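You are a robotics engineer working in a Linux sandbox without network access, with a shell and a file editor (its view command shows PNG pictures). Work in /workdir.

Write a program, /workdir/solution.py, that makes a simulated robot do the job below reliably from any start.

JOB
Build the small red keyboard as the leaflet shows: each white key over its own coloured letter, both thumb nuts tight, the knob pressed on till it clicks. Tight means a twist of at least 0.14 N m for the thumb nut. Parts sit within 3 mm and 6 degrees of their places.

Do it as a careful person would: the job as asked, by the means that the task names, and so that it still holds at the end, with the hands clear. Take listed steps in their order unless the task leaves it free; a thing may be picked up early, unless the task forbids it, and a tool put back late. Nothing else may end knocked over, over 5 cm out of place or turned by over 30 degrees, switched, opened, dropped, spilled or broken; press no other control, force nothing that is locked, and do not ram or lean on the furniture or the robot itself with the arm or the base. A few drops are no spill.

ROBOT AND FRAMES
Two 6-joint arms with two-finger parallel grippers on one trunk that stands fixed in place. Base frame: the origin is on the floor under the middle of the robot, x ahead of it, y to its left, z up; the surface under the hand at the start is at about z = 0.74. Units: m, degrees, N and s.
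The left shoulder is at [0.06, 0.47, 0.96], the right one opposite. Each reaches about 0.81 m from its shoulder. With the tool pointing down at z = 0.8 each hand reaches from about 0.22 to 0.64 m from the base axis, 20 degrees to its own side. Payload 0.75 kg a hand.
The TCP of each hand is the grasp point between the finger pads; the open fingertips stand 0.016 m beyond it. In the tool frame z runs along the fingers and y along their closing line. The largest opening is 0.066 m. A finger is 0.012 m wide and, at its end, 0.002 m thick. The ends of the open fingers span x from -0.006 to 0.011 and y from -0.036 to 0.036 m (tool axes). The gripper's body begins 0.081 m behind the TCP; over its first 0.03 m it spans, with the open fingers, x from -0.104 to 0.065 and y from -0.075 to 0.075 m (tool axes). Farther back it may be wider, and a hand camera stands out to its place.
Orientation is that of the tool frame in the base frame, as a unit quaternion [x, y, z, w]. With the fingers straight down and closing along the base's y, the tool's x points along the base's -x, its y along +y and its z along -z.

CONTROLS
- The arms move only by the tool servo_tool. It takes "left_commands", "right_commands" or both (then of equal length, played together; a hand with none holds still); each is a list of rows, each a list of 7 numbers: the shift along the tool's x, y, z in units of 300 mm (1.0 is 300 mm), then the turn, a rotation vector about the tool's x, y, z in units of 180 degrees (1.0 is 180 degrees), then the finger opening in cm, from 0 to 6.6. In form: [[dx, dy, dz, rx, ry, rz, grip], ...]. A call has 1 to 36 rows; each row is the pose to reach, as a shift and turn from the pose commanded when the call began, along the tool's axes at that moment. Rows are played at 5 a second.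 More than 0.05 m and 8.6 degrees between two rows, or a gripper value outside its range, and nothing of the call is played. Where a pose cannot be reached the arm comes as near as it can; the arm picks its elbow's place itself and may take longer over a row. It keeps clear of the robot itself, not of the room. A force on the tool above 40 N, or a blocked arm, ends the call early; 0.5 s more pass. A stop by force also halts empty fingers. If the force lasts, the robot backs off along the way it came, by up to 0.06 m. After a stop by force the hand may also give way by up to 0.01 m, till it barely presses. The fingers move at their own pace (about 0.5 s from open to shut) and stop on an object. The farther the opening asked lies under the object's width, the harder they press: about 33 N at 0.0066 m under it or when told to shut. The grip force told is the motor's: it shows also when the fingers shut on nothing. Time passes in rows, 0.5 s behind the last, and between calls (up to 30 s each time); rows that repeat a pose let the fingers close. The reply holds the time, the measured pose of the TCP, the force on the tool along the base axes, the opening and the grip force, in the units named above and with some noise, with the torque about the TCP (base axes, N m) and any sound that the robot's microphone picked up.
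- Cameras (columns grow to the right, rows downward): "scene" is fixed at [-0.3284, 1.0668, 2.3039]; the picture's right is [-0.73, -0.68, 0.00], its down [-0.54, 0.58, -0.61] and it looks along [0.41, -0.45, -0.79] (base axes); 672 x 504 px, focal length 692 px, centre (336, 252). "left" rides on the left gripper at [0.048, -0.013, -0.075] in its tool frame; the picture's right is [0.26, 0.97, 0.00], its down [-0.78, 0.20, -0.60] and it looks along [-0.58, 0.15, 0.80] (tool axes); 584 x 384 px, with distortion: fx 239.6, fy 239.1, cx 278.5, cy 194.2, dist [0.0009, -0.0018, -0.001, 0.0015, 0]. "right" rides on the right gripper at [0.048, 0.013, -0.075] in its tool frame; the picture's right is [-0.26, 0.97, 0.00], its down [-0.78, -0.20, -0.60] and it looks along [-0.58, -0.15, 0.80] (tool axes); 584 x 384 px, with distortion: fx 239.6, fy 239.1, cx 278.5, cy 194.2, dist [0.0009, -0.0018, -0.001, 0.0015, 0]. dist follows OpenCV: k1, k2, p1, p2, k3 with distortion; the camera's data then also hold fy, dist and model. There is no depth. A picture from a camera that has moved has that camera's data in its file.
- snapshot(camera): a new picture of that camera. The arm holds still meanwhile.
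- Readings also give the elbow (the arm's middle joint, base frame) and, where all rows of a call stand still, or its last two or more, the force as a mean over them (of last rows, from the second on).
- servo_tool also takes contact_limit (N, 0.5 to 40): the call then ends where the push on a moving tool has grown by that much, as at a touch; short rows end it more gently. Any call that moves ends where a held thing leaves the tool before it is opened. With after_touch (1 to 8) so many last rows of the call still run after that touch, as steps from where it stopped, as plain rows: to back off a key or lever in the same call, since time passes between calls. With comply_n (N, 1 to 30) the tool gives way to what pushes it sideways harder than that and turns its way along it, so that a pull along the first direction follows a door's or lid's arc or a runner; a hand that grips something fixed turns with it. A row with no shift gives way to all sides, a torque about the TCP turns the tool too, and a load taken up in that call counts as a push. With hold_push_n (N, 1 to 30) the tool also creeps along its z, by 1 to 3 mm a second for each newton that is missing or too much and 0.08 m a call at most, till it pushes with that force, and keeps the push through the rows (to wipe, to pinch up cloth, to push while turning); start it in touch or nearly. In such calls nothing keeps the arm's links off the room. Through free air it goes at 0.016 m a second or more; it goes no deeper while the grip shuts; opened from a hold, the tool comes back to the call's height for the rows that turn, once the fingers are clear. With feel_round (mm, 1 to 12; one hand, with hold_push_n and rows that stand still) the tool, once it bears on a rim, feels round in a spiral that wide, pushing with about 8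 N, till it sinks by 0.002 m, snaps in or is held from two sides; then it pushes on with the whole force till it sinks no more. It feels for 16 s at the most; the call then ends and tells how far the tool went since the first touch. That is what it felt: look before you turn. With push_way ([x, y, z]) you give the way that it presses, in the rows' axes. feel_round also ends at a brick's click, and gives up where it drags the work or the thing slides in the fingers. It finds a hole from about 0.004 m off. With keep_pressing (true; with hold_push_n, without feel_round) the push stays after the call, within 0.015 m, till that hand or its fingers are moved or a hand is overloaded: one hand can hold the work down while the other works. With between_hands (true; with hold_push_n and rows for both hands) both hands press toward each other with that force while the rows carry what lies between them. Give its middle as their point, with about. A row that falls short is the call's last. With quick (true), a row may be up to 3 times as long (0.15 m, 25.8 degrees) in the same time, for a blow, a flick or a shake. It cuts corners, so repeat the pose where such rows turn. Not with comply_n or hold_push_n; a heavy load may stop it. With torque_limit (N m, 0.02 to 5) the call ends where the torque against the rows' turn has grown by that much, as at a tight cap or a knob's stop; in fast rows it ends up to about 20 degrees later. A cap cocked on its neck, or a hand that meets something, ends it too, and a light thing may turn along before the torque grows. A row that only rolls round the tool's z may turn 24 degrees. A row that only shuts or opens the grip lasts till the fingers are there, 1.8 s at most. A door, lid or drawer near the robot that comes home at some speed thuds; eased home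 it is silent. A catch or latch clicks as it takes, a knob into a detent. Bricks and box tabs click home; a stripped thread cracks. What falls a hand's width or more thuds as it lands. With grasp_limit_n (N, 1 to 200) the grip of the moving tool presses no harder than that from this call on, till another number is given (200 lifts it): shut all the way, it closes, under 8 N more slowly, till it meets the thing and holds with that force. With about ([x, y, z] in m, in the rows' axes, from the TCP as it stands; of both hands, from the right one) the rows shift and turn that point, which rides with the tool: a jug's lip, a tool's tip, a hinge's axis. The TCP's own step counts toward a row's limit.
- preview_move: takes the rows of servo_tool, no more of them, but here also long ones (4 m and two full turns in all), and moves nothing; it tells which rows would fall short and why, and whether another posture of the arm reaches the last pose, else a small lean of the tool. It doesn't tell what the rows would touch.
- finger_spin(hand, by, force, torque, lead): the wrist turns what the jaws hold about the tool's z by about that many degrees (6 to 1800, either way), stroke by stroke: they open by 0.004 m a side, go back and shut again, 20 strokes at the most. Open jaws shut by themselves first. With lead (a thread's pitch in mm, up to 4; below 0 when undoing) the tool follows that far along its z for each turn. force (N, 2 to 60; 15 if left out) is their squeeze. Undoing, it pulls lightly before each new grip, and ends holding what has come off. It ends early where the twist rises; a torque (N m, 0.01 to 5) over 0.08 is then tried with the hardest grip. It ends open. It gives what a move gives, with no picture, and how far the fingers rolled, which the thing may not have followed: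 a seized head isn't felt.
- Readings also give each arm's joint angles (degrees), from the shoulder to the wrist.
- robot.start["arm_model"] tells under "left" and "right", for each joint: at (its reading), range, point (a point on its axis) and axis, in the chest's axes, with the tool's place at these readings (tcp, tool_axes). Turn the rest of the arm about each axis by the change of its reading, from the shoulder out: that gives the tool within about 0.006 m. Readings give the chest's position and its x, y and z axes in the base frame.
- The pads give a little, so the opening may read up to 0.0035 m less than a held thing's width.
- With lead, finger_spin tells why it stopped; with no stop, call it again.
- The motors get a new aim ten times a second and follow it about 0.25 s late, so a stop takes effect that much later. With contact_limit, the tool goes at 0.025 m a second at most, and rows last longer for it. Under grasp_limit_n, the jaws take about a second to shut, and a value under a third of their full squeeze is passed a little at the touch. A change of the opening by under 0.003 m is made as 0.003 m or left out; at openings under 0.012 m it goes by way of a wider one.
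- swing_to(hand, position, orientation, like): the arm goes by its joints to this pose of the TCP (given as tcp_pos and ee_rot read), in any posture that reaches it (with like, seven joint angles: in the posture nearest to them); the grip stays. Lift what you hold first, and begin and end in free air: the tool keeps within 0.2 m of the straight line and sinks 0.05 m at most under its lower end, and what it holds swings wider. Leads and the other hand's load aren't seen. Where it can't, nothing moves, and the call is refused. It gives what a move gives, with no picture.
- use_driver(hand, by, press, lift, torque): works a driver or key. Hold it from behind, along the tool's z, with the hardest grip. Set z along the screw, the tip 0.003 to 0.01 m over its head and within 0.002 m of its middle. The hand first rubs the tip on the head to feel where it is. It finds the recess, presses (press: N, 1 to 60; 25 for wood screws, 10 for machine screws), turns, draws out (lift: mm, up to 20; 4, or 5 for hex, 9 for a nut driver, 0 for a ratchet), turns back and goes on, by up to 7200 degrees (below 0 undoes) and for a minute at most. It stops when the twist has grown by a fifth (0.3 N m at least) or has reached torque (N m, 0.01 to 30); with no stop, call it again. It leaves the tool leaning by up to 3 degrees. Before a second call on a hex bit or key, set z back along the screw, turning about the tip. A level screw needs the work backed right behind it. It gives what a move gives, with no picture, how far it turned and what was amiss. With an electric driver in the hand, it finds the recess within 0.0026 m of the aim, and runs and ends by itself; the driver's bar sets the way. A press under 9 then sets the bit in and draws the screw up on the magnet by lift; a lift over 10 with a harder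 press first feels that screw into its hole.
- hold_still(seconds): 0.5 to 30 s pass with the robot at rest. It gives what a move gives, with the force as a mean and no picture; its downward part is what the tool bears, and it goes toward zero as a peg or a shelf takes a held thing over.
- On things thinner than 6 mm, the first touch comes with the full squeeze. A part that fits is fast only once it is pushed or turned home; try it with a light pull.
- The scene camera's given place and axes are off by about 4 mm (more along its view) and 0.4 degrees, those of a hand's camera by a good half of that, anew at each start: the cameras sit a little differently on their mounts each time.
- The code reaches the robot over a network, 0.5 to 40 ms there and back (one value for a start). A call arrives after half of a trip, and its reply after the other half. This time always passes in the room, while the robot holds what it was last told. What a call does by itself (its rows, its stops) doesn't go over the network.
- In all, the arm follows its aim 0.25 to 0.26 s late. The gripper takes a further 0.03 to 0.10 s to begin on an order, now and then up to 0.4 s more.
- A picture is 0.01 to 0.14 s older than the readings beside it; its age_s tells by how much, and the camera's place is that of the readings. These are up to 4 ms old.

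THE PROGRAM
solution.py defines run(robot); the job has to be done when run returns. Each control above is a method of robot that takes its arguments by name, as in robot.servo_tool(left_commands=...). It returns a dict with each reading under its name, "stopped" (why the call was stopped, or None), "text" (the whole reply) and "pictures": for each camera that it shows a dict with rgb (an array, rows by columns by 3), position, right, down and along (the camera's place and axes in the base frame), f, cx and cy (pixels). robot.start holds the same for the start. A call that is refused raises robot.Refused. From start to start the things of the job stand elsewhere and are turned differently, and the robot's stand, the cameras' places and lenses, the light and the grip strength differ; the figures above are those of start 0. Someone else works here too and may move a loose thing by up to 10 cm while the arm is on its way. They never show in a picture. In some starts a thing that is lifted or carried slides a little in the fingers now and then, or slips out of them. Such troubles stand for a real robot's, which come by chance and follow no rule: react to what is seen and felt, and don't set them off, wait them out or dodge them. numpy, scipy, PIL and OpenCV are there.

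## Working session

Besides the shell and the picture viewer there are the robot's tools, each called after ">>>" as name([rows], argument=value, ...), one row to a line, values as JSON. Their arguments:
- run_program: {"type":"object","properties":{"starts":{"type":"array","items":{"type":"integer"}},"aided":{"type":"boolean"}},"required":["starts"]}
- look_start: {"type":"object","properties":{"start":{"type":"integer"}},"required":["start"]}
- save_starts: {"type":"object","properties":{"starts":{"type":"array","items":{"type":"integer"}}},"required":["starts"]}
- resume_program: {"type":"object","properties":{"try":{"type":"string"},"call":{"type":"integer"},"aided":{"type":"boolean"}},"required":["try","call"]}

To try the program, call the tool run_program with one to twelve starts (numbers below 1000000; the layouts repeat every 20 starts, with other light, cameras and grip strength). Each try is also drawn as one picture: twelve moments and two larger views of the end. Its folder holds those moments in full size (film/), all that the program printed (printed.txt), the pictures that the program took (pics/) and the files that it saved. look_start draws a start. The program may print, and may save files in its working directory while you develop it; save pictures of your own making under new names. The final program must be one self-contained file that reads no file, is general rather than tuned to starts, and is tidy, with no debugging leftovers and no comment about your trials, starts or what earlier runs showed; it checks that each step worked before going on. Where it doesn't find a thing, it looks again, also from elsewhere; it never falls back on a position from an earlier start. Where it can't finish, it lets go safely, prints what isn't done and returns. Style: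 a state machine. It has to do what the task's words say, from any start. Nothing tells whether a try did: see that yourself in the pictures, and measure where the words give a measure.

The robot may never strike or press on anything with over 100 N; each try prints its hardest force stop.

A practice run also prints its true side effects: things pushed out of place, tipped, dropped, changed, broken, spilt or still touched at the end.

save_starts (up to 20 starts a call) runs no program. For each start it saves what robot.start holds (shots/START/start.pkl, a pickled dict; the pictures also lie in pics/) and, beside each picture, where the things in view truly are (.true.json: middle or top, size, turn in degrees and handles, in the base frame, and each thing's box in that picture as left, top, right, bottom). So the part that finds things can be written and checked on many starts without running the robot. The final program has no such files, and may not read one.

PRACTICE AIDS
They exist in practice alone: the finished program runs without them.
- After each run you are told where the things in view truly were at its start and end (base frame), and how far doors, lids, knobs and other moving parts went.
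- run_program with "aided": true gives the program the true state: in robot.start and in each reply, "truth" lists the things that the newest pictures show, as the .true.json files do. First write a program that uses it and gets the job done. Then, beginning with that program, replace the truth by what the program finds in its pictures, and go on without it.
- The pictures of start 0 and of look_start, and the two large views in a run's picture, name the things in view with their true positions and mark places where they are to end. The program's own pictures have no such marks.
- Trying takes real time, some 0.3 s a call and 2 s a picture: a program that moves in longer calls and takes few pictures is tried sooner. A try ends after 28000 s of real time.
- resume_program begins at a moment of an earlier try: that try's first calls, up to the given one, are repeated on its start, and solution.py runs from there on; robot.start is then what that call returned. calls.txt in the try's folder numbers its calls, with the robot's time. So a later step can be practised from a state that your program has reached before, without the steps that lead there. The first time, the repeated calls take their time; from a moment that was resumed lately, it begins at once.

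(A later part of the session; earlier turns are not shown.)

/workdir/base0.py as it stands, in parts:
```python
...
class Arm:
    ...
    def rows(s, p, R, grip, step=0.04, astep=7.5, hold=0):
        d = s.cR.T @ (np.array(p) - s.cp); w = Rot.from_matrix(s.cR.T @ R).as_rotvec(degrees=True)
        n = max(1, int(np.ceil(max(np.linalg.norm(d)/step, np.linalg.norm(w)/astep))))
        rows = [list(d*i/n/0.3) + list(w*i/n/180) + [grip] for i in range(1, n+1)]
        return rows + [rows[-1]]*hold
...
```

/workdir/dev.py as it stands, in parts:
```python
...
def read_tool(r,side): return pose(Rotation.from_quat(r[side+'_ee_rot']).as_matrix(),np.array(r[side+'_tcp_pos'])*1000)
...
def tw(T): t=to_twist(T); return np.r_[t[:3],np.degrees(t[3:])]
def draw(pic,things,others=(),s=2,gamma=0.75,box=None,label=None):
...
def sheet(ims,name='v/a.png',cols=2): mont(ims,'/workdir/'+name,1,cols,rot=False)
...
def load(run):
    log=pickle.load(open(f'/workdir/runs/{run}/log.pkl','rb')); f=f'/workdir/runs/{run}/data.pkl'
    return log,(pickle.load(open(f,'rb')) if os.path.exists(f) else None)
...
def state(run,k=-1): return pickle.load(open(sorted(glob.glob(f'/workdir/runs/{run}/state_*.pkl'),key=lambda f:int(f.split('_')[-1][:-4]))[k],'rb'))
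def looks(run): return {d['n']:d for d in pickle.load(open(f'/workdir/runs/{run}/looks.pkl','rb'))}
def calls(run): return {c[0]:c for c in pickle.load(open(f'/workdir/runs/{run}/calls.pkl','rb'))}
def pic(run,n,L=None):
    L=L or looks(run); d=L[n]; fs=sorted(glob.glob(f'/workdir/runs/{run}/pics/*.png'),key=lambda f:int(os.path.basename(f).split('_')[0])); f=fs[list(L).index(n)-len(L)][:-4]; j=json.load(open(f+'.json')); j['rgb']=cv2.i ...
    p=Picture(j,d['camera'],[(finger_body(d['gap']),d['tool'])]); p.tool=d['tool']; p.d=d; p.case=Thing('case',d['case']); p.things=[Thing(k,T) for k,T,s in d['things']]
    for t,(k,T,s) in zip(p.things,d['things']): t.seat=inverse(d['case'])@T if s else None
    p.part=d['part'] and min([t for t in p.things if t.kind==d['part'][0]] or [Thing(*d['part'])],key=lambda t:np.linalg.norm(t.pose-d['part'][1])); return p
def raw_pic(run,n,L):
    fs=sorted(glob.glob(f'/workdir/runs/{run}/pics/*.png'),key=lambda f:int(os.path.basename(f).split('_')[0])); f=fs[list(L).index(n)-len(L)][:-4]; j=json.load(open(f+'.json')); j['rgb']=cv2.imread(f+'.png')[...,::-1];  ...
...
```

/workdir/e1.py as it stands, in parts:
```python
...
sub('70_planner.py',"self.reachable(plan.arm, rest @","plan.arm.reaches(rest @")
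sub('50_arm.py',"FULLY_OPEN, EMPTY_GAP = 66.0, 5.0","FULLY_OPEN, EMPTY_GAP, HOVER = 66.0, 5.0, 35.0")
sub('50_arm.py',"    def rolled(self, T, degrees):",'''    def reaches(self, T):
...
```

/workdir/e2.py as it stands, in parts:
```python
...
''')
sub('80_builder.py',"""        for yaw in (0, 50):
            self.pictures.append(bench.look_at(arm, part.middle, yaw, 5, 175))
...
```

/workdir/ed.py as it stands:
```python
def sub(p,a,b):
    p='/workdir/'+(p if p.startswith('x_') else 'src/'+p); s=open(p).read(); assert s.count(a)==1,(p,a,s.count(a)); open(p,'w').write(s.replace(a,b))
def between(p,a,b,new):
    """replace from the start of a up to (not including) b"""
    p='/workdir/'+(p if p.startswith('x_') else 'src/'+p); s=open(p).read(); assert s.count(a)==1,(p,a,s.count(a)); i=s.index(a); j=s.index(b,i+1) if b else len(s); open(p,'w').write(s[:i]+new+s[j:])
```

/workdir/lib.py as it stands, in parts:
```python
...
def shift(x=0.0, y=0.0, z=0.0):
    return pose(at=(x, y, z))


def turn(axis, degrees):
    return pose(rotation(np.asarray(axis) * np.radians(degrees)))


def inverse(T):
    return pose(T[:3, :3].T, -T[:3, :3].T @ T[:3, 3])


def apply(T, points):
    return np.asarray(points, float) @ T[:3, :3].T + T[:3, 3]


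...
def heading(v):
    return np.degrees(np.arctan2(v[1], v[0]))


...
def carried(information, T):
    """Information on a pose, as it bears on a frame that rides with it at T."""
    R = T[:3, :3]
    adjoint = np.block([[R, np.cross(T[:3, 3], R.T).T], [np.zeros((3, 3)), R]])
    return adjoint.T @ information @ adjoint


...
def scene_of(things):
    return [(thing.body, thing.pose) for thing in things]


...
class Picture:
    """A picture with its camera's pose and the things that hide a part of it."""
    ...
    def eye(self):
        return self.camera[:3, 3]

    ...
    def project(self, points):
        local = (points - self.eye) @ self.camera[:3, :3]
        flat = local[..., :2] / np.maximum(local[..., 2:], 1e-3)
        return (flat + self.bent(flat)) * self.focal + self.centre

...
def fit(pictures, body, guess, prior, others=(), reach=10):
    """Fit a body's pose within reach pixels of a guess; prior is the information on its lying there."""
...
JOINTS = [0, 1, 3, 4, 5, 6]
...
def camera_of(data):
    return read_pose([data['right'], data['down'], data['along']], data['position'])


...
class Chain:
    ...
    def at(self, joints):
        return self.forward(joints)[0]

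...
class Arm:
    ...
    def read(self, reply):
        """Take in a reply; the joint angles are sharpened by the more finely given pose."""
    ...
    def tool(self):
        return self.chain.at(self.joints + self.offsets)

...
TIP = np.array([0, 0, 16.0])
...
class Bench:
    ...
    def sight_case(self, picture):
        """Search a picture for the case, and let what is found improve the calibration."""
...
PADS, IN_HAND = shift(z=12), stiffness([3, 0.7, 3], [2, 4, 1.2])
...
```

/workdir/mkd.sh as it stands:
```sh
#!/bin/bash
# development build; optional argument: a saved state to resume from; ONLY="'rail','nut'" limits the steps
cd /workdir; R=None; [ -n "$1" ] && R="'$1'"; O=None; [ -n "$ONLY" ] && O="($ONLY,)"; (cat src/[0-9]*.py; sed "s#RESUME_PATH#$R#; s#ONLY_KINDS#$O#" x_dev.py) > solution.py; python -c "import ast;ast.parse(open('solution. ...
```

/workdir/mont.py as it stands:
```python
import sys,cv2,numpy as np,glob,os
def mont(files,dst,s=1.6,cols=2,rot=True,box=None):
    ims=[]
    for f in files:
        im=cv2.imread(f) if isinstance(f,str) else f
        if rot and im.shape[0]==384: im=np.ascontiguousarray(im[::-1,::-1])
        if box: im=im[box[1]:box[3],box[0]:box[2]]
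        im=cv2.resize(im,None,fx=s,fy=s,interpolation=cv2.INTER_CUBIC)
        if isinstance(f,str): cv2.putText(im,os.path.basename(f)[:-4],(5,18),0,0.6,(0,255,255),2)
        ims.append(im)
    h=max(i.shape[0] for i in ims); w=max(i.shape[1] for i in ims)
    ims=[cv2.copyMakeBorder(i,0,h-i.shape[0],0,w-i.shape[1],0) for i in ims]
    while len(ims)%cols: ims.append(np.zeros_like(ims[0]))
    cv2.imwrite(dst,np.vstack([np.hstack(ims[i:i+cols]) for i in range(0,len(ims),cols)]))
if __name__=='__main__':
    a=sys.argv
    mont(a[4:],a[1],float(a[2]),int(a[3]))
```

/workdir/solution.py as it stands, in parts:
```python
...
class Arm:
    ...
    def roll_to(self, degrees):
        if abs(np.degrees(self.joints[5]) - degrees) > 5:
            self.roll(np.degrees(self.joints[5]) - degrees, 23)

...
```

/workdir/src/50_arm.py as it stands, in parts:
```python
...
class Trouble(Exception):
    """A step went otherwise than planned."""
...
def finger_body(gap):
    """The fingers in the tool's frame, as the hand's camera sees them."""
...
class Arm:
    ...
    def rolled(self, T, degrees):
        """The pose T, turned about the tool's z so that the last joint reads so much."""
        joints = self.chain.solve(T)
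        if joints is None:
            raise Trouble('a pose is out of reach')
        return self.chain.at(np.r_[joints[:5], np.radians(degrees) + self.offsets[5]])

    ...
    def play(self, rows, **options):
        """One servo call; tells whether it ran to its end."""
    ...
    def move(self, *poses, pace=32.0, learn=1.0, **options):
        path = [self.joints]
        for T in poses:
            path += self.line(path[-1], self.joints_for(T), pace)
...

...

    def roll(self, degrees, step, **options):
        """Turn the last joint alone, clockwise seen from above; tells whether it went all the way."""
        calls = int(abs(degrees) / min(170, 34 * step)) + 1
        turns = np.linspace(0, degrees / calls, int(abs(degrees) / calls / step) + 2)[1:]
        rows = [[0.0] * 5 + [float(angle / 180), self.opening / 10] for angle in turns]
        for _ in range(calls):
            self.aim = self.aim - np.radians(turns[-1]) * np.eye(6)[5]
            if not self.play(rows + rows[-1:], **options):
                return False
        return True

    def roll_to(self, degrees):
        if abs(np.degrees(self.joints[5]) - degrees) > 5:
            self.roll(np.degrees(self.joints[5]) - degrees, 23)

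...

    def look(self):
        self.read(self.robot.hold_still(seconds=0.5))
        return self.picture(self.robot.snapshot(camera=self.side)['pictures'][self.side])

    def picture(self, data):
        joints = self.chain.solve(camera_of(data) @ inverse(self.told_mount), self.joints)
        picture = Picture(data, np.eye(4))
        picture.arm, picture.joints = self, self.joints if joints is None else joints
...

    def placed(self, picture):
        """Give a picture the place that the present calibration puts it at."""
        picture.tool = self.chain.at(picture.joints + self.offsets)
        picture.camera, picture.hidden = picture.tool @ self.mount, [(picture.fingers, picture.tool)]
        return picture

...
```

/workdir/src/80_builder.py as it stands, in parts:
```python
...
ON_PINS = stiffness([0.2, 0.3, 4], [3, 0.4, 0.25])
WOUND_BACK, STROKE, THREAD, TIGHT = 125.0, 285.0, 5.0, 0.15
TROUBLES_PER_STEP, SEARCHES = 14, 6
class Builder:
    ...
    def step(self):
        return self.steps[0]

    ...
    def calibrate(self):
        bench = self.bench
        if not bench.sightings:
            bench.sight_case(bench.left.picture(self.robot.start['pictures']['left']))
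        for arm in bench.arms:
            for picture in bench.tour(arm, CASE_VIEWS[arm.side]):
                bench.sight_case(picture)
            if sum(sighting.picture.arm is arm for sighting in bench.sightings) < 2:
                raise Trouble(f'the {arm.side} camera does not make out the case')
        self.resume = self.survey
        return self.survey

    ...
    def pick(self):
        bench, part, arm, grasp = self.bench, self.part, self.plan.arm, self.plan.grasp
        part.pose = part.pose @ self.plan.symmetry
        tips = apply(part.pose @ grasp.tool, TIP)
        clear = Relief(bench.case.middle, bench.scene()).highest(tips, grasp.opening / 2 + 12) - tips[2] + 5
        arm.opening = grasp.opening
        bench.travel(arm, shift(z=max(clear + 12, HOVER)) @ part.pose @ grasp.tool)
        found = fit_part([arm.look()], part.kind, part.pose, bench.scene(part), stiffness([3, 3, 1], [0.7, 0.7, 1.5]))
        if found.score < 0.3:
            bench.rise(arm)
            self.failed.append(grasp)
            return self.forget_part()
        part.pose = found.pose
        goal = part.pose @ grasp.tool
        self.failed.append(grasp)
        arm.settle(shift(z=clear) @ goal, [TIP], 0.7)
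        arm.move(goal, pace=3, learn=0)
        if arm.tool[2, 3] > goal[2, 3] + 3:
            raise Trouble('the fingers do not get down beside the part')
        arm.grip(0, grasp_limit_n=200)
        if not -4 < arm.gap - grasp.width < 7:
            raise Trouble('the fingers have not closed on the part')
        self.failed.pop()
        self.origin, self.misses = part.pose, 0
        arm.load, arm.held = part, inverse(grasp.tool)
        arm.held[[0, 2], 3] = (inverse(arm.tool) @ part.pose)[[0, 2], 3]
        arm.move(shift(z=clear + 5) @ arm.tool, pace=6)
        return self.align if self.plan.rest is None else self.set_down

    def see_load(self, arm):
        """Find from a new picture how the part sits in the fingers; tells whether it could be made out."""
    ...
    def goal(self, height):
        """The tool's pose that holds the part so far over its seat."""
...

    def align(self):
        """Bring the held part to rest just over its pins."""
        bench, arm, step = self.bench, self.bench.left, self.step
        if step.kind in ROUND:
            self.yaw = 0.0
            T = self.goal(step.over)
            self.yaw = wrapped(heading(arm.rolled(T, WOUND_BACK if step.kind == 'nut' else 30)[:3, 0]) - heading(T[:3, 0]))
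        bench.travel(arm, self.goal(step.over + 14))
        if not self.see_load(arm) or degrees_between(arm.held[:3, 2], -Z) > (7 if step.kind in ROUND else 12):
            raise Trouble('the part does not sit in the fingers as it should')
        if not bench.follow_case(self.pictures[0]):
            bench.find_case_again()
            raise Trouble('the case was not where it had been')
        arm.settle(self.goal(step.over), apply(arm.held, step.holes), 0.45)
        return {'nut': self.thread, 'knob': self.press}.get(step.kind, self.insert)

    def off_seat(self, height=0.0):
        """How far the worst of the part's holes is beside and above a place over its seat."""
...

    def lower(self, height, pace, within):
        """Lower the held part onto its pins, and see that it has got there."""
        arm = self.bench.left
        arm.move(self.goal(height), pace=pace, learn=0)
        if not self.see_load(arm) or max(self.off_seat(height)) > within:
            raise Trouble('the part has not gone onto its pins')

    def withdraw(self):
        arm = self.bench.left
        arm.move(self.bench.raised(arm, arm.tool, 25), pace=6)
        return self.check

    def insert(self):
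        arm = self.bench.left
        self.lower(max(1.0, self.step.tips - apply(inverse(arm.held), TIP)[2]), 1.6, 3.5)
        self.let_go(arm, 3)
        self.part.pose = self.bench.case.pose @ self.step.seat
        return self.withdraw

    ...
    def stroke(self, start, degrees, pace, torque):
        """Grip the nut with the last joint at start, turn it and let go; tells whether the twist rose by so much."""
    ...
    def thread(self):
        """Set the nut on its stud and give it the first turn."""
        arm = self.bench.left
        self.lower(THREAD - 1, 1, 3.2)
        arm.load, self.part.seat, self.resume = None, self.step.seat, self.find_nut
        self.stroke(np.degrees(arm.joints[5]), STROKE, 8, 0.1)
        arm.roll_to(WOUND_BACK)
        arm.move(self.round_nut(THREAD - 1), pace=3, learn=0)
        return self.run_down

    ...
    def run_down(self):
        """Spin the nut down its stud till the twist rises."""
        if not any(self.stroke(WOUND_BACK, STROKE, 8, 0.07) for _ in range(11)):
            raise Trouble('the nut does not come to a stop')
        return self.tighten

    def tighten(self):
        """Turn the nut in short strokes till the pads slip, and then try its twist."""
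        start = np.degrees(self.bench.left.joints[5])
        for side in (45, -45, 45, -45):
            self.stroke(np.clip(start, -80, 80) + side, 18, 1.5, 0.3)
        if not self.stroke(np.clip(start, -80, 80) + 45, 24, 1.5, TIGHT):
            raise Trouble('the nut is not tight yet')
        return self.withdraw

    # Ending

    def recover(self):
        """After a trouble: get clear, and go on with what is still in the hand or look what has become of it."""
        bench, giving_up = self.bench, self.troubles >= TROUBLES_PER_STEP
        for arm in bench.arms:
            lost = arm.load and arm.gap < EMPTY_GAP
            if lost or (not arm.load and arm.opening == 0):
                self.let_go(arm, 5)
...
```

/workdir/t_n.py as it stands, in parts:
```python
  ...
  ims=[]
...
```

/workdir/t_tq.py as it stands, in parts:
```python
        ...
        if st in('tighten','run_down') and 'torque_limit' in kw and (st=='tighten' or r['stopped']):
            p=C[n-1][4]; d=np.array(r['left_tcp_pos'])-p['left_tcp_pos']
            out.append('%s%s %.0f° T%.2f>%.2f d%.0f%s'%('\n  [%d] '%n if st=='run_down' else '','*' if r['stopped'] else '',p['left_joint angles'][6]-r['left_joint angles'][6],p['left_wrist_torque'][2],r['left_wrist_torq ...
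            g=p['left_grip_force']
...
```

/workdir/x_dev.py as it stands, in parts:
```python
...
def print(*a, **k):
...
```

View /workdir/v/a.png

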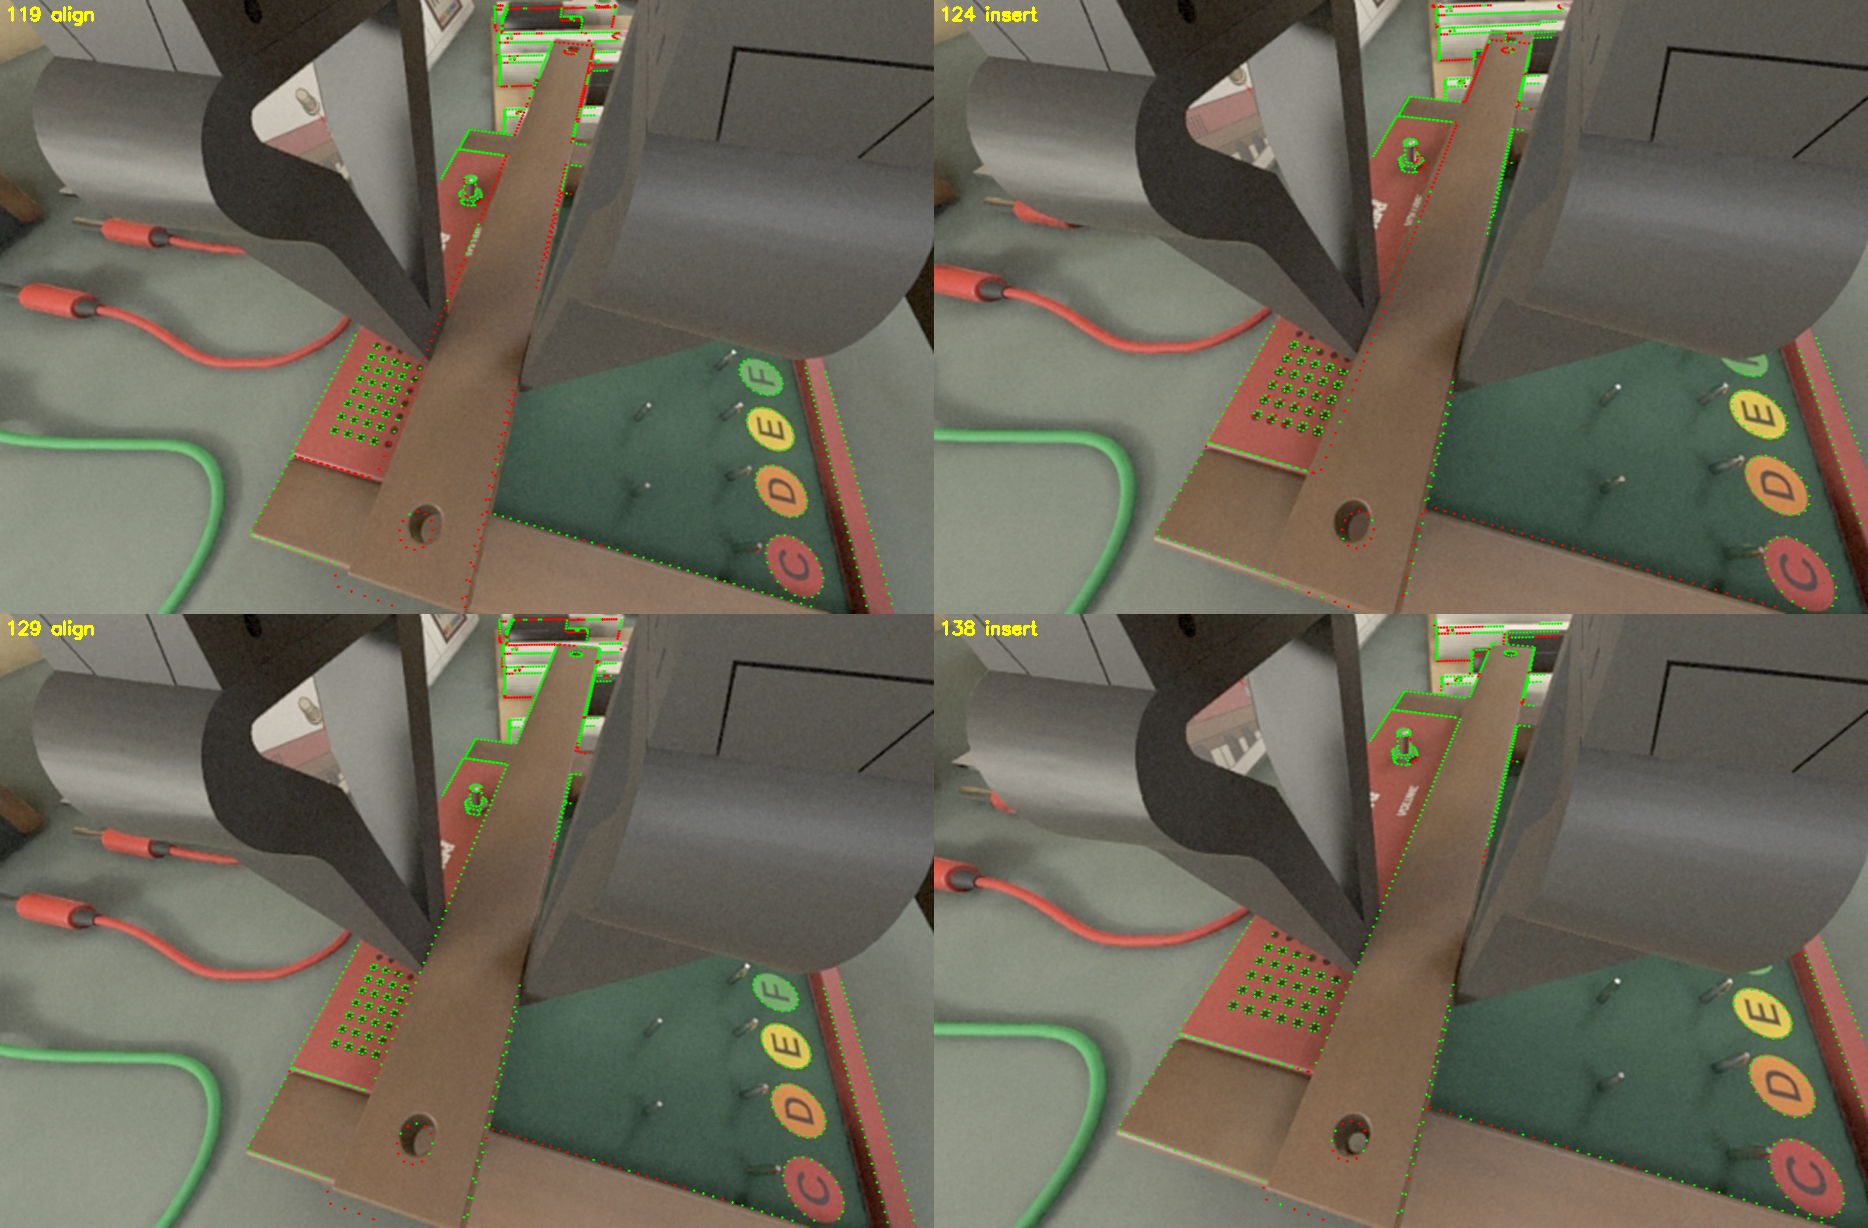

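```bash
cd /workdir && export OMP_NUM_THREADS=1 OPENBLAS_NUM_THREADS=1; cat > t_rl.py <<'E'
from t_n import *
ims=[]
for a in sys.argv[1:]:
    run,n=a.split(':'); n=int(n); run='027_start'+run; L=looks(run)
    p=pic(run,n,L); th=p.part; sc=scene_of(t for t in p.things+[p.case] if t is not th); held=inverse(p.tool)@th.pose; out=[]
    for along in (-4,-2,0,2,4):
        ip=shift(along)@inverse(PADS)@held
        f=fit([p],th.body,p.tool@PADS@ip,carried(IN_HAND,ip),sc,20); H=apply(inverse(p.tool)@f.pose,[(0,108,14),(0,-108,14)]); H=H[np.argsort(-H[:,0])]
        out.append((f.score*f.extent,f)); print(a,along,'%.3f/%.0f'%(f.score,f.extent),H.round(1).tolist())
    f=out[2][1]; h=apply(f.pose,[(0,108,14),(0,-108,14)]); h=h[np.argmin(np.linalg.norm(h-p.eye,axis=1))]; c=p.size-p.project(h); r=50; c=np.clip(c,r,p.size-r)
    ims.append(draw(p,[(th.body,f.pose)],sc,s=4,gamma=.6,box=(c[0]-r,c[1]-r,c[0]+r,c[1]+r),label=a))
sheet(ims,cols=4)
E
python t_rl.py 7:119 7:129 2:114 0:131 1:118 3:119 4:118 | awk 'NR<=15 || $2==0'
```

```text
7:119 -4 0.765/151 [[42.7, -0.8, 8.1], [-173.3, -1.3, 4.9]]
7:119 -2 0.766/151 [[42.7, -0.8, 8.1], [-173.3, -1.3, 4.9]]
7:119 0 0.767/152 [[42.7, -0.8, 8.1], [-173.3, -1.3, 4.9]]
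7:119 2 0.717/149 [[49.3, -1.4, 7.1], [-166.7, -1.6, 2.8]]
7:119 4 0.731/148 [[50.1, -1.3, 7.3], [-165.8, -1.6, 2.5]]
7:129 -4 0.767/133 [[43.0, -1.2, -0.1], [-173.0, -2.1, 0.0]]
7:129 -2 0.761/156 [[43.1, -0.6, 1.2], [-172.9, -2.1, -0.1]]
7:129 0 0.761/157 [[43.1, -0.6, 1.3], [-172.9, -2.1, -0.1]]
7:129 2 0.724/145 [[44.4, -1.2, -0.1], [-171.6, -2.2, -0.3]]
7:129 4 0.760/143 [[50.5, -1.2, 0.3], [-165.5, -2.5, -2.1]]
2:114 -4 0.803/172 [[41.9, -0.3, 2.4], [-174.1, 0.8, 4.4]]
2:114 -2 0.802/172 [[41.9, -0.3, 2.4], [-174.1, 0.8, 4.4]]
2:114 0 0.806/172 [[41.9, -0.3, 2.3], [-174.1, 0.8, 4.4]]
2:114 2 0.802/172 [[41.9, -0.3, 2.4], [-174.1, 0.8, 4.4]]
2:114 4 0.763/160 [[47.7, -0.3, 3.1], [-168.3, 0.6, 2.5]]
0:131 0 0.793/179 [[42.1, -0.7, 6.2], [-173.9, 0.7, 4.0]]
1:118 0 0.782/167 [[43.1, -0.1, 7.9], [-172.9, -0.7, 6.1]]
3:119 0 0.752/173 [[43.0, 0.0, 5.2], [-173.0, -0.1, 6.7]]
4:118 0 0.794/170 [[42.6, -0.3, 7.5], [-173.3, -0.2, 4.5]]
```

View /workdir/v/a.png

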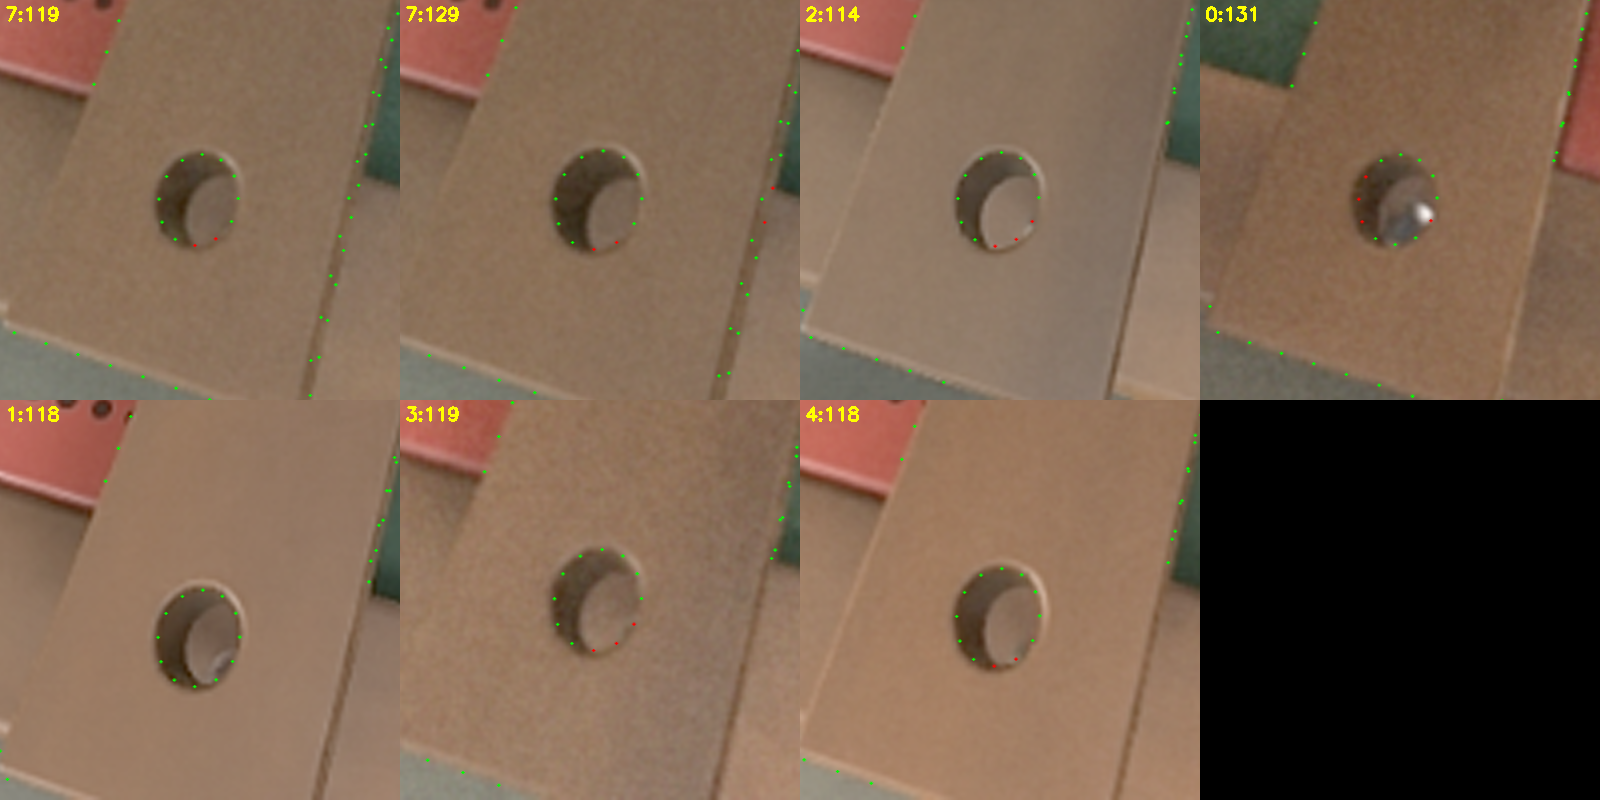

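```bash
cd /workdir && export OMP_NUM_THREADS=1 OPENBLAS_NUM_THREADS=1; python - <<'E'
from t_n import *
L=looks('027_start7')
for n in (119,124,129,138):
    p=pic('027_start7',n,L); H=apply(p.part.pose,[(0,108,14),(0,-108,14)]); print(n,apply(inverse(p.tool),H).round(1).tolist(),((p.size-p.project(H))*1.6).round().tolist())
E
```

```text
119 [[44.4, 0.1, 5.7], [-171.6, 0.1, 6.0]] [[417.0, 532.0], [572.0, 53.0]]
124 [[43.7, -0.7, 8.1], [-172.3, -1.4, 5.3]] [[425.0, 531.0], [575.0, 52.0]]
129 [[44.6, -0.6, 0.4], [-171.4, -1.9, 0.6]] [[416.0, 531.0], [577.0, 42.0]]
138 [[44.2, -0.4, 1.2], [-171.8, -2.0, 0.1]] [[417.0, 528.0], [578.0, 40.0]]
```

```bash
cd /workdir && export OMP_NUM_THREADS=1 OPENBLAS_NUM_THREADS=1; cat > t_dd.py <<'E'
from dev import *
for run in sys.argv[1:]:
    L=looks(run); C=calls(run); b,_=state(run,2); arm=b.bench.left; rows=[]
    for n,d in L.items():
        if d['side']!='left': continue
        r=C[n-1][4]; j=raw_pic(run,n,L) if 0 else None
        arm.load=None; arm.read(r); told=read_tool(r,'left'); raw=np.radians(np.array(r['left_joint angles'])[JOINTS])
        fs=sorted(glob.glob(f'/workdir/runs/{run}/pics/*.json'),key=lambda f:int(os.path.basename(f).split('_')[0])); j=json.load(open(fs[list(L).index(n)-len(L)]))
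        rows.append(np.r_[tw(inverse(told)@arm.chain.at(raw))[:3],tw(inverse(told)@arm.chain.at(arm.joints))[:3],tw(inverse(told)@camera_of(j)@inverse(arm.told_mount))])
    R=np.array(rows); print(run,len(R)); print('  mean',R.mean(0)); print('  sd  ',R.std(0)); print('  max ',np.abs(R).max(0))
E
python t_dd.py 027_start7 027_start2 027_start0 027_start1
```

```text
027_start7 39
  mean [ 0.01  0.11 -0.06  0.01  0.01 -0.01 -0.37 -0.08  0.03 -0.01  0.02 -0.03]
  sd   [0.26 0.27 0.29 0.06 0.05 0.05 0.39 0.35 0.15 0.07 0.08 0.05]
  max  [0.61 0.63 0.64 0.15 0.12 0.14 1.39 0.79 0.38 0.2  0.17 0.1 ]
027_start2 55
  mean [-0.04  0.01 -0.06 -0.01 -0.01 -0.    0.23 -0.09 -0.19 -0.01  0.05  0.  ]
  sd   [0.22 0.3  0.34 0.06 0.07 0.05 0.3  0.38 0.18 0.08 0.07 0.05]
  max  [0.48 0.76 0.76 0.14 0.16 0.14 0.91 1.03 0.56 0.18 0.19 0.12]
027_start0 47
  mean [ 0.06 -0.15  0.29 -0.   -0.04  0.05 -0.02 -0.15 -0.08  0.04 -0.05 -0.04]
  sd   [0.24 0.22 0.29 0.05 0.04 0.05 0.33 0.42 0.18 0.06 0.05 0.05]
  max  [0.57 0.64 0.75 0.11 0.14 0.16 0.75 1.14 0.47 0.16 0.21 0.14]
027_start1 39
  mean [ 0.11 -0.04 -0.06  0.03 -0.   -0.02 -0.14 -0.17 -0.14  0.    0.02 -0.04]
  sd   [0.31 0.25 0.27 0.07 0.06 0.05 0.24 0.27 0.14 0.06 0.08 0.05]
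  max  [0.83 0.64 0.63 0.17 0.14 0.13 0.64 0.79 0.52 0.13 0.2  0.16]
```

```bash
cd /workdir && export OMP_NUM_THREADS=1 OPENBLAS_NUM_THREADS=1; cat > t_dd2.py <<'E'
from dev import *
run=sys.argv[1]; L=looks(run); C=calls(run); b,_=state(run,2); arm=b.bench.left
print(C[list(L)[3]][4].keys())
fs=sorted(glob.glob(f'/workdir/runs/{run}/pics/*.json'),key=lambda f:int(os.path.basename(f).split('_')[0]))
print(open(fs[10]).read()[:600].replace('\n',' ').replace('  ',''))
for n,d in L.items():
    if d['side']!='left': continue
    r=C[n-1][4]; told=read_tool(r,'left'); j=json.load(open(fs[list(L).index(n)-len(L)])); cam=camera_of(j)
    print(n,d['state'][:5],'hd %4.0f'%heading(told[:3,0]),'cam in tool',(inverse(told)@cam)[:3,3],'world diff',cam[:3,3]-(told@arm.told_mount)[:3,3],'last move',1000*(np.array(r['left_tcp_pos'])-C[n-2][4].get('left_tcp_pos',r['left_tcp_pos'])))
E
python t_dd2.py 027_start7 | cut -c1-400
```

```text
dict_keys(['stopped', 'taken', 'truth'])
{"position": [0.3127, 0.3134, 0.9098], "right": [-0.2307, 0.9728, -0.0186], "down": [0.7739, 0.195, 0.6025], "along": [0.5898, 0.1246, -0.7979], "f": 239.6, "cx": 278.5, "cy": 194.2, "fy": 239.1, "dist": [0.0009, -0.0018, -0.001, 0.0015, 0], "model": "radial", "age_s": 0.021}
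4 calib hd -180 cam in tool [ 47.97 -12.78 -74.99] world diff [ 0.4  -0.07  0.09] last move [-0.1  0.1 -0.2]
7 calib hd -153 cam in tool [ 48.17 -12.96 -74.53] world diff [ 0.21 -0.19 -0.38] last move [0.2 0.  0.1]
10 calib hd -117 cam in tool [ 48.2  -12.3  -74.66] world diff [-0.32  0.25 -0.27] last move [-0.1  0.1 -0.2]
13 calib hd  178 cam in tool [ 48.15 -12.63 -75.1 ] world diff [0.27 0.07 0.14] last move [ 0.1 -0.1  0. ]
16 calib hd  158 cam in tool [ 47.73 -13.29 -75.1 ] world diff [ 0.25 -0.73  0.43] last move [-0.2  0.1  0. ]
20 calib hd   98 cam in tool [ 47.39 -13.04 -74.87] world diff [-0.2  -0.99  0.17] last move [ 0.2 -0.1  0.1]
23 calib hd  118 cam in tool [ 47.73 -12.98 -74.81] world diff [-0.   -0.58 -0.36] last move [ 0.  -0.1  0. ]
27 calib hd  179 cam in tool [ 47.85 -12.61 -74.92] world diff [0.51 0.08 0.05] last move [-0.1  0.1 -0.1]
31 calib hd  178 cam in tool [ 48.11 -12.8  -74.88] world diff [ 0.25 -0.1   0.  ] last move [-0.2  0.1 -0.2]
50 surve hd  178 cam in tool [ 47.96 -12.76 -74.66] world diff [ 0.36 -0.07 -0.27] last move [0.2 0.1 0.1]
53 surve hd  179 cam in tool [ 48.11 -13.02 -74.75] world diff [ 0.22 -0.32 -0.16] last move [ 0.2 -0.2  0.1]
56 surve hd  178 cam in tool [ 48.28 -12.86 -74.75] world diff [ 0.07 -0.16 -0.13] last move [-0.1 -0.1  0.1]
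59 surve hd  179 cam in tool [ 47.86 -13.02 -75.1 ] world diff [ 0.48 -0.32  0.24] last move [0.1 0.1 0.1]
62 surve hd  178 cam in tool [ 48.26 -12.85 -74.81] world diff [ 0.08 -0.14 -0.08] last move [-0.2 -0.1  0. ]
65 surve hd  178 cam in tool [ 48.03 -13.12 -74.69] world diff [ 0.28 -0.43 -0.24] last move [-0.1  0.   0. ]
101 inspe hd  178 cam in tool [ 48.14 -12.87 -74.72] world diff [ 0.2  -0.17 -0.18] last move [-0.3 -0.2 -0.1]
105 pick hd  -98 cam in tool [ 48.17 -12.05 -74.87] world diff [-0.62  0.28 -0.01] last move [-0.1  0.  -0.1]
119 align hd   87 cam in tool [ 47.14 -13.   -74.69] world diff [-0.35 -1.2  -0.17] last move [-0.2  0.  -0.2]
124 inser hd   87 cam in tool [ 47.54 -12.84 -74.84] world diff [-0.18 -0.81 -0.04] last move [ 0.1 -0.1  0. ]
129 align hd   88 cam in tool [ 47.32 -12.89 -74.76] world diff [-0.23 -1.03 -0.11] last move [-0.2  0.  -0.1]
138 inser hd   87 cam in tool [ 47.52 -13.07 -74.85] world diff [-0.4  -0.82 -0.03] last move [-0.1  0.  -0.2]
144 check hd  178 cam in tool [ 48.06 -12.82 -74.85] world diff [ 0.29 -0.13 -0.07] last move [ 0.1 -0.1  0.1]
147 inspe hd  179 cam in tool [ 48.16 -12.7  -74.71] world diff [ 0.18  0.   -0.18] last move [ 0.1 -0.1  0. ]
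151 pick hd  104 cam in tool [ 47.5  -13.11 -74.77] world diff [-0.19 -0.93 -0.09] last move [-0.1  0.1 -0.3]
163 align hd  -67 cam in tool [ 47.46 -12.15 -75.16] world diff [-0.86  0.62  0.28] last move [-0.1  0.  -0.1]
168 threa hd  -67 cam in tool [ 47.98 -12.25 -74.77] world diff [-0.57  0.17 -0.13] last move [0. 0. 0.]
227 find_ hd  178 cam in tool [ 47.91 -13.01 -74.96] world diff [ 0.44 -0.32  0.05] last move [ 0.1 -0.2  0.3]
230 find_ hd  178 cam in tool [ 48.07 -13.05 -74.84] world diff [ 0.27 -0.35 -0.07] last move [ 0.1 -0.1  0.1]
269 check hd  179 cam in tool [ 48.1  -12.72 -75.03] world diff [ 0.28 -0.02  0.11] last move [0.1 0.  0.1]
298 inspe hd  178 cam in tool [ 48.08 -12.98 -74.95] world diff [ 0.28 -0.28  0.05] last move [0.1 0.1 0. ]
302 pick hd  103 cam in tool [ 47.61 -13.16 -74.85] world diff [-0.27 -0.84 -0.  ] last move [-0.2  0.1 -0.3]
317 align hd  -93 cam in tool [ 48.14 -12.25 -74.89] world diff [-0.44  0.24  0.01] last move [-0.2  0.1 -0.3]
321 threa hd  -93 cam in tool [ 47.95 -12.11 -74.68] world diff [-0.57  0.44 -0.21] last move [ 0.   0.  -0.1]
406 check hd  178 cam in tool [ 48.46 -12.97 -74.96] world diff [-0.1  -0.26  0.11] last move [ 0.4 -0.1  0. ]
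435 inspe hd  178 cam in tool [ 48.4  -12.89 -75.15] world diff [-0.03 -0.18  0.28] last move [ 0.1 -0.2  0.1]
439 pick hd  103 cam in tool [ 47.8  -13.08 -74.87] world diff [-0.24 -0.63  0.01] last move [-0.2 -0.3 -1. ]
451 align hd -180 cam in tool [ 48.13 -12.9  -75.05] world diff [ 0.23 -0.19  0.18] last move [-0.2  0.  -0.2]
461 press hd -180 cam in tool [ 48.58 -12.86 -74.8 ] world diff [-0.22 -0.16 -0.08] last move [0. 0. 0.]
467 check hd  178 cam in tool [ 48.38 -13.06 -74.9 ] world diff [-0.03 -0.36  0.03] last move [ 0.1 -0.1  0.3]
```

```bash
cd /workdir && export OMP_NUM_THREADS=1 OPENBLAS_NUM_THREADS=1; cat > e3.py <<'E'
from ed import *
A='50_arm.py'; B='80_builder.py'
between(A,"    def look(self):","    def placed",'''    def look(self):
        self.read(self.robot.hold_still(seconds=0.5))
        picture = Picture(self.robot.snapshot(camera=self.side)['pictures'][self.side], np.eye(4))
        picture.arm, picture.joints, picture.fingers = self, self.joints, finger_body(self.gap)
        return self.placed(picture)

''')
between(A,"    def roll(self, degrees","    def roll_to",'''    def roll(self, degrees, step, **options):
        """Turn the last joint alone, clockwise seen from above; tells whether it went all the way."""
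        turns = np.linspace(0, degrees, int(abs(degrees) / step) + 2)[1:]
        rows = [[0.0] * 5 + [float(angle / 180), self.opening / 10] for angle in turns]
        self.aim = self.aim - np.radians(degrees) * np.eye(6)[5]
        return self.play(rows + rows[-1:], **options)

''')
sub(B,"bench.sight_case(bench.left.picture(self.robot.start['pictures']['left']))","bench.sight_case(bench.left.look())")
sub(B,"""        arm.move(goal, pace=3, learn=0)
        if arm.tool[2, 3] > goal[2, 3] + 3:
""","""        arm.move(goal, pace=3, learn=0.8)
        if arm.tool[2, 3] > goal[2, 3] + 1.5:
            arm.move(goal, pace=1, learn=0)
        if arm.tool[2, 3] > goal[2, 3] + 3:
""")
sub(B,"arm.rolled(T, WOUND_BACK if step.kind == 'nut' else 30)","arm.rolled(T, WOUND_BACK - 70)")
between(B,"    def lower(self","    def withdraw",'''    def see_on_pins(self, height, within):
        if not self.see_load(self.bench.left) or max(self.off_seat(height)) > within:
            raise Trouble('the part has not gone onto its pins')

''')
sub(B,"""        self.lower(max(1.0, self.step.tips - apply(inverse(arm.held), TIP)[2]), 1.6, 3.5)
""","""        height = max(1.0, self.step.tips - apply(inverse(arm.held), TIP)[2])
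        arm.move(self.goal(height), pace=1.6, learn=0)
        self.see_on_pins(height, 3.5)
""")
sub(B,'''        """Set the nut on its stud and give it the first turn."""
        arm = self.bench.left
        self.lower(THREAD - 1, 1, 3.2)
''','''        """Set the nut on its stud, turn it backwards to let it drop in, and give it the first turn."""
        arm = self.bench.left
        arm.move(self.goal(THREAD - 1), pace=1, learn=0)
        arm.roll(-70, 6)
        self.see_on_pins(THREAD, 2.2)
''')
sub(B,"STROKE, 8, 0.1)","STROKE, 8.2, 0.1)")
sub(B,"STROKE, 8, 0.07)","STROKE, 8.2, 0.07)")
between(B,"    def tighten(self):","    # Ending",'''    def tighten(self):
        """Turn the nut in short strokes till the pads slip, and try its twist.

        The hand springs back after a stop, so a plain stroke comes last.
        """
        start = np.clip(np.degrees(self.bench.left.joints[5]), -80, 80)
        for side in (45, -45, 45):
            self.stroke(start + side, 18, 1.5, TOO_TIGHT)
        if not self.stroke(start - 45, 24, 1.5, TIGHT):
            raise Trouble('the nut is not tight yet')
        self.stroke(start + 45, 14, 1.5, TOO_TIGHT)
        return self.withdraw

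''')
sub(B,"WOUND_BACK, STROKE, THREAD, TIGHT = 125.0, 285.0, 5.0, 0.15","WOUND_BACK, STROKE, THREAD, TIGHT, TOO_TIGHT = 125.0, 285.0, 5.0, 0.15, 0.45")
E
python e3.py; ls runs/027_start7/state_*; grep -n "THREAD\|RUN_DOWN" runs/027_start7/dev.txt; head -3 runs/027_start7/calls.txt; ONLY="'rail','nut','knob'" ./mkd.sh 027_start7/state_165.pkl
```

```text
runs/027_start7/state_111.pkl
runs/027_start7/state_124.pkl
runs/027_start7/state_125.pkl
runs/027_start7/state_144.pkl
runs/027_start7/state_156.pkl
runs/027_start7/state_165.pkl
runs/027_start7/state_176.pkl
runs/027_start7/state_221.pkl
runs/027_start7/state_223.pkl
runs/027_start7/state_235.pkl
runs/027_start7/state_239.pkl
runs/027_start7/state_269.pkl
runs/027_start7/state_292.pkl
runs/027_start7/state_311.pkl
runs/027_start7/state_318.pkl
runs/027_start7/state_329.pkl
runs/027_start7/state_376.pkl
runs/027_start7/state_406.pkl
runs/027_start7/state_429.pkl
runs/027_start7/state_446.pkl
runs/027_start7/state_455.pkl
runs/027_start7/state_46.pkl
runs/027_start7/state_467.pkl
runs/027_start7/state_98.pkl
54:165 THREAD
59:176 RUN_DOWN
75:235 RUN_DOWN
115:318 THREAD
120:329 RUN_DOWN
1 4.5 s servo_tool
2 6.0 s servo_tool
3 7.0 s hold_still
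```

```bash
cd /workdir && (cat src/[0-9]*.py; cat <<'E'
def run(robot):
    arm = Arm(robot, 'left'); arm.roll_to(125); print(np.degrees(arm.joints).round(1))
    print(arm.roll(285, 8.2, torque_limit=0.07), np.degrees(arm.joints).round(1), np.degrees(arm.aim).round(1), arm.reply['time_s'])
    arm.roll_to(125); print(np.degrees(arm.joints).round(1), arm.reply['time_s'])
E
) > solution.py
```

```text
(no output)
```

>>> run_program(starts=[7], aided=true)

```text
start 7: the program ran to its end; ended at 19 s after 3 calls; force stops 0; side effects: none; picture: runs/028_start7/film.png
truly, at the start (base frame, m): small keyboard case middle [0.406, 0.275, 0.77], turned -91.0 degrees; piano key middle [0.42, 0.611, 0.756], turned -96.0 degrees; piano key middle [0.443, -0.004, 0.756], turned -76.0 degrees; piano key middle [0.401, 0.448, 0.756], turned -96.0 degrees; piano key middle [0.479, -0.148, 0.756], turned -76.0 degrees; piano key middle [0.429, 0.693, 0.756], turned -96.0 degrees; piano key middle [0.419, 0.091, 0.756], turned -76.0 degrees; piano key middle [0.41, 0.53, 0.756], turned -96.0 degrees; wide piano key middle [0.455, -0.052, 0.756], turned -76.0 degrees; piano key middle [0.424, 0.652, 0.762], turned -96.0 degrees; piano key middle [0.415, 0.571, 0.762], turned -96.0 degrees; piano key middle [0.406, 0.489, 0.762], turned -96.0 degrees; piano key middle [0.431, 0.043, 0.762], turned -76.0 degrees; piano key middle [0.487, -0.099, 0.762], turned 106.0 degrees; key rail middle [0.305, 0.583, 0.753], turned -96.0 degrees; thumb nut middle [0.303, 0.073, 0.752], turned 26.0 degrees
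truly, at the end (base frame, m): small keyboard case middle [0.406, 0.275, 0.77], turned -91.0 degrees; piano key middle [0.42, 0.611, 0.756], turned -96.0 degrees; piano key middle [0.443, -0.004, 0.756], turned -76.0 degrees; piano key middle [0.401, 0.448, 0.756], turned -96.0 degrees; piano key middle [0.479, -0.148, 0.756], turned -76.0 degrees; piano key middle [0.429, 0.693, 0.756], turned -96.0 degrees; piano key middle [0.419, 0.091, 0.756], turned -76.0 degrees; piano key middle [0.41, 0.53, 0.756], turned -96.0 degrees; wide piano key middle [0.455, -0.052, 0.756], turned -76.0 degrees; piano key middle [0.424, 0.652, 0.762], turned -96.0 degrees; piano key middle [0.415, 0.571, 0.762], turned -96.0 degrees; piano key middle [0.406, 0.489, 0.762], turned -96.0 degrees; piano key middle [0.431, 0.043, 0.762], turned -76.0 degrees; piano key middle [0.487, -0.099, 0.762], turned 106.0 degrees; key rail middle [0.305, 0.583, 0.753], turned -96.0 degrees; thumb nut middle [0.303, 0.073, 0.752], turned 26.0 degrees
[3.990e+01 5.400e+00 9.280e+01 1.000e-01 8.260e+01 1.245e+02]
True [  39.9    5.4   92.8    0.    82.8 -159.8] [ 3.99e+01  5.40e+00  9.28e+01  1.00e-01  8.29e+01 -1.60e+02] 15.3
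[ 40.    5.4  92.8   0.   82.8 124.6] 18.6
```

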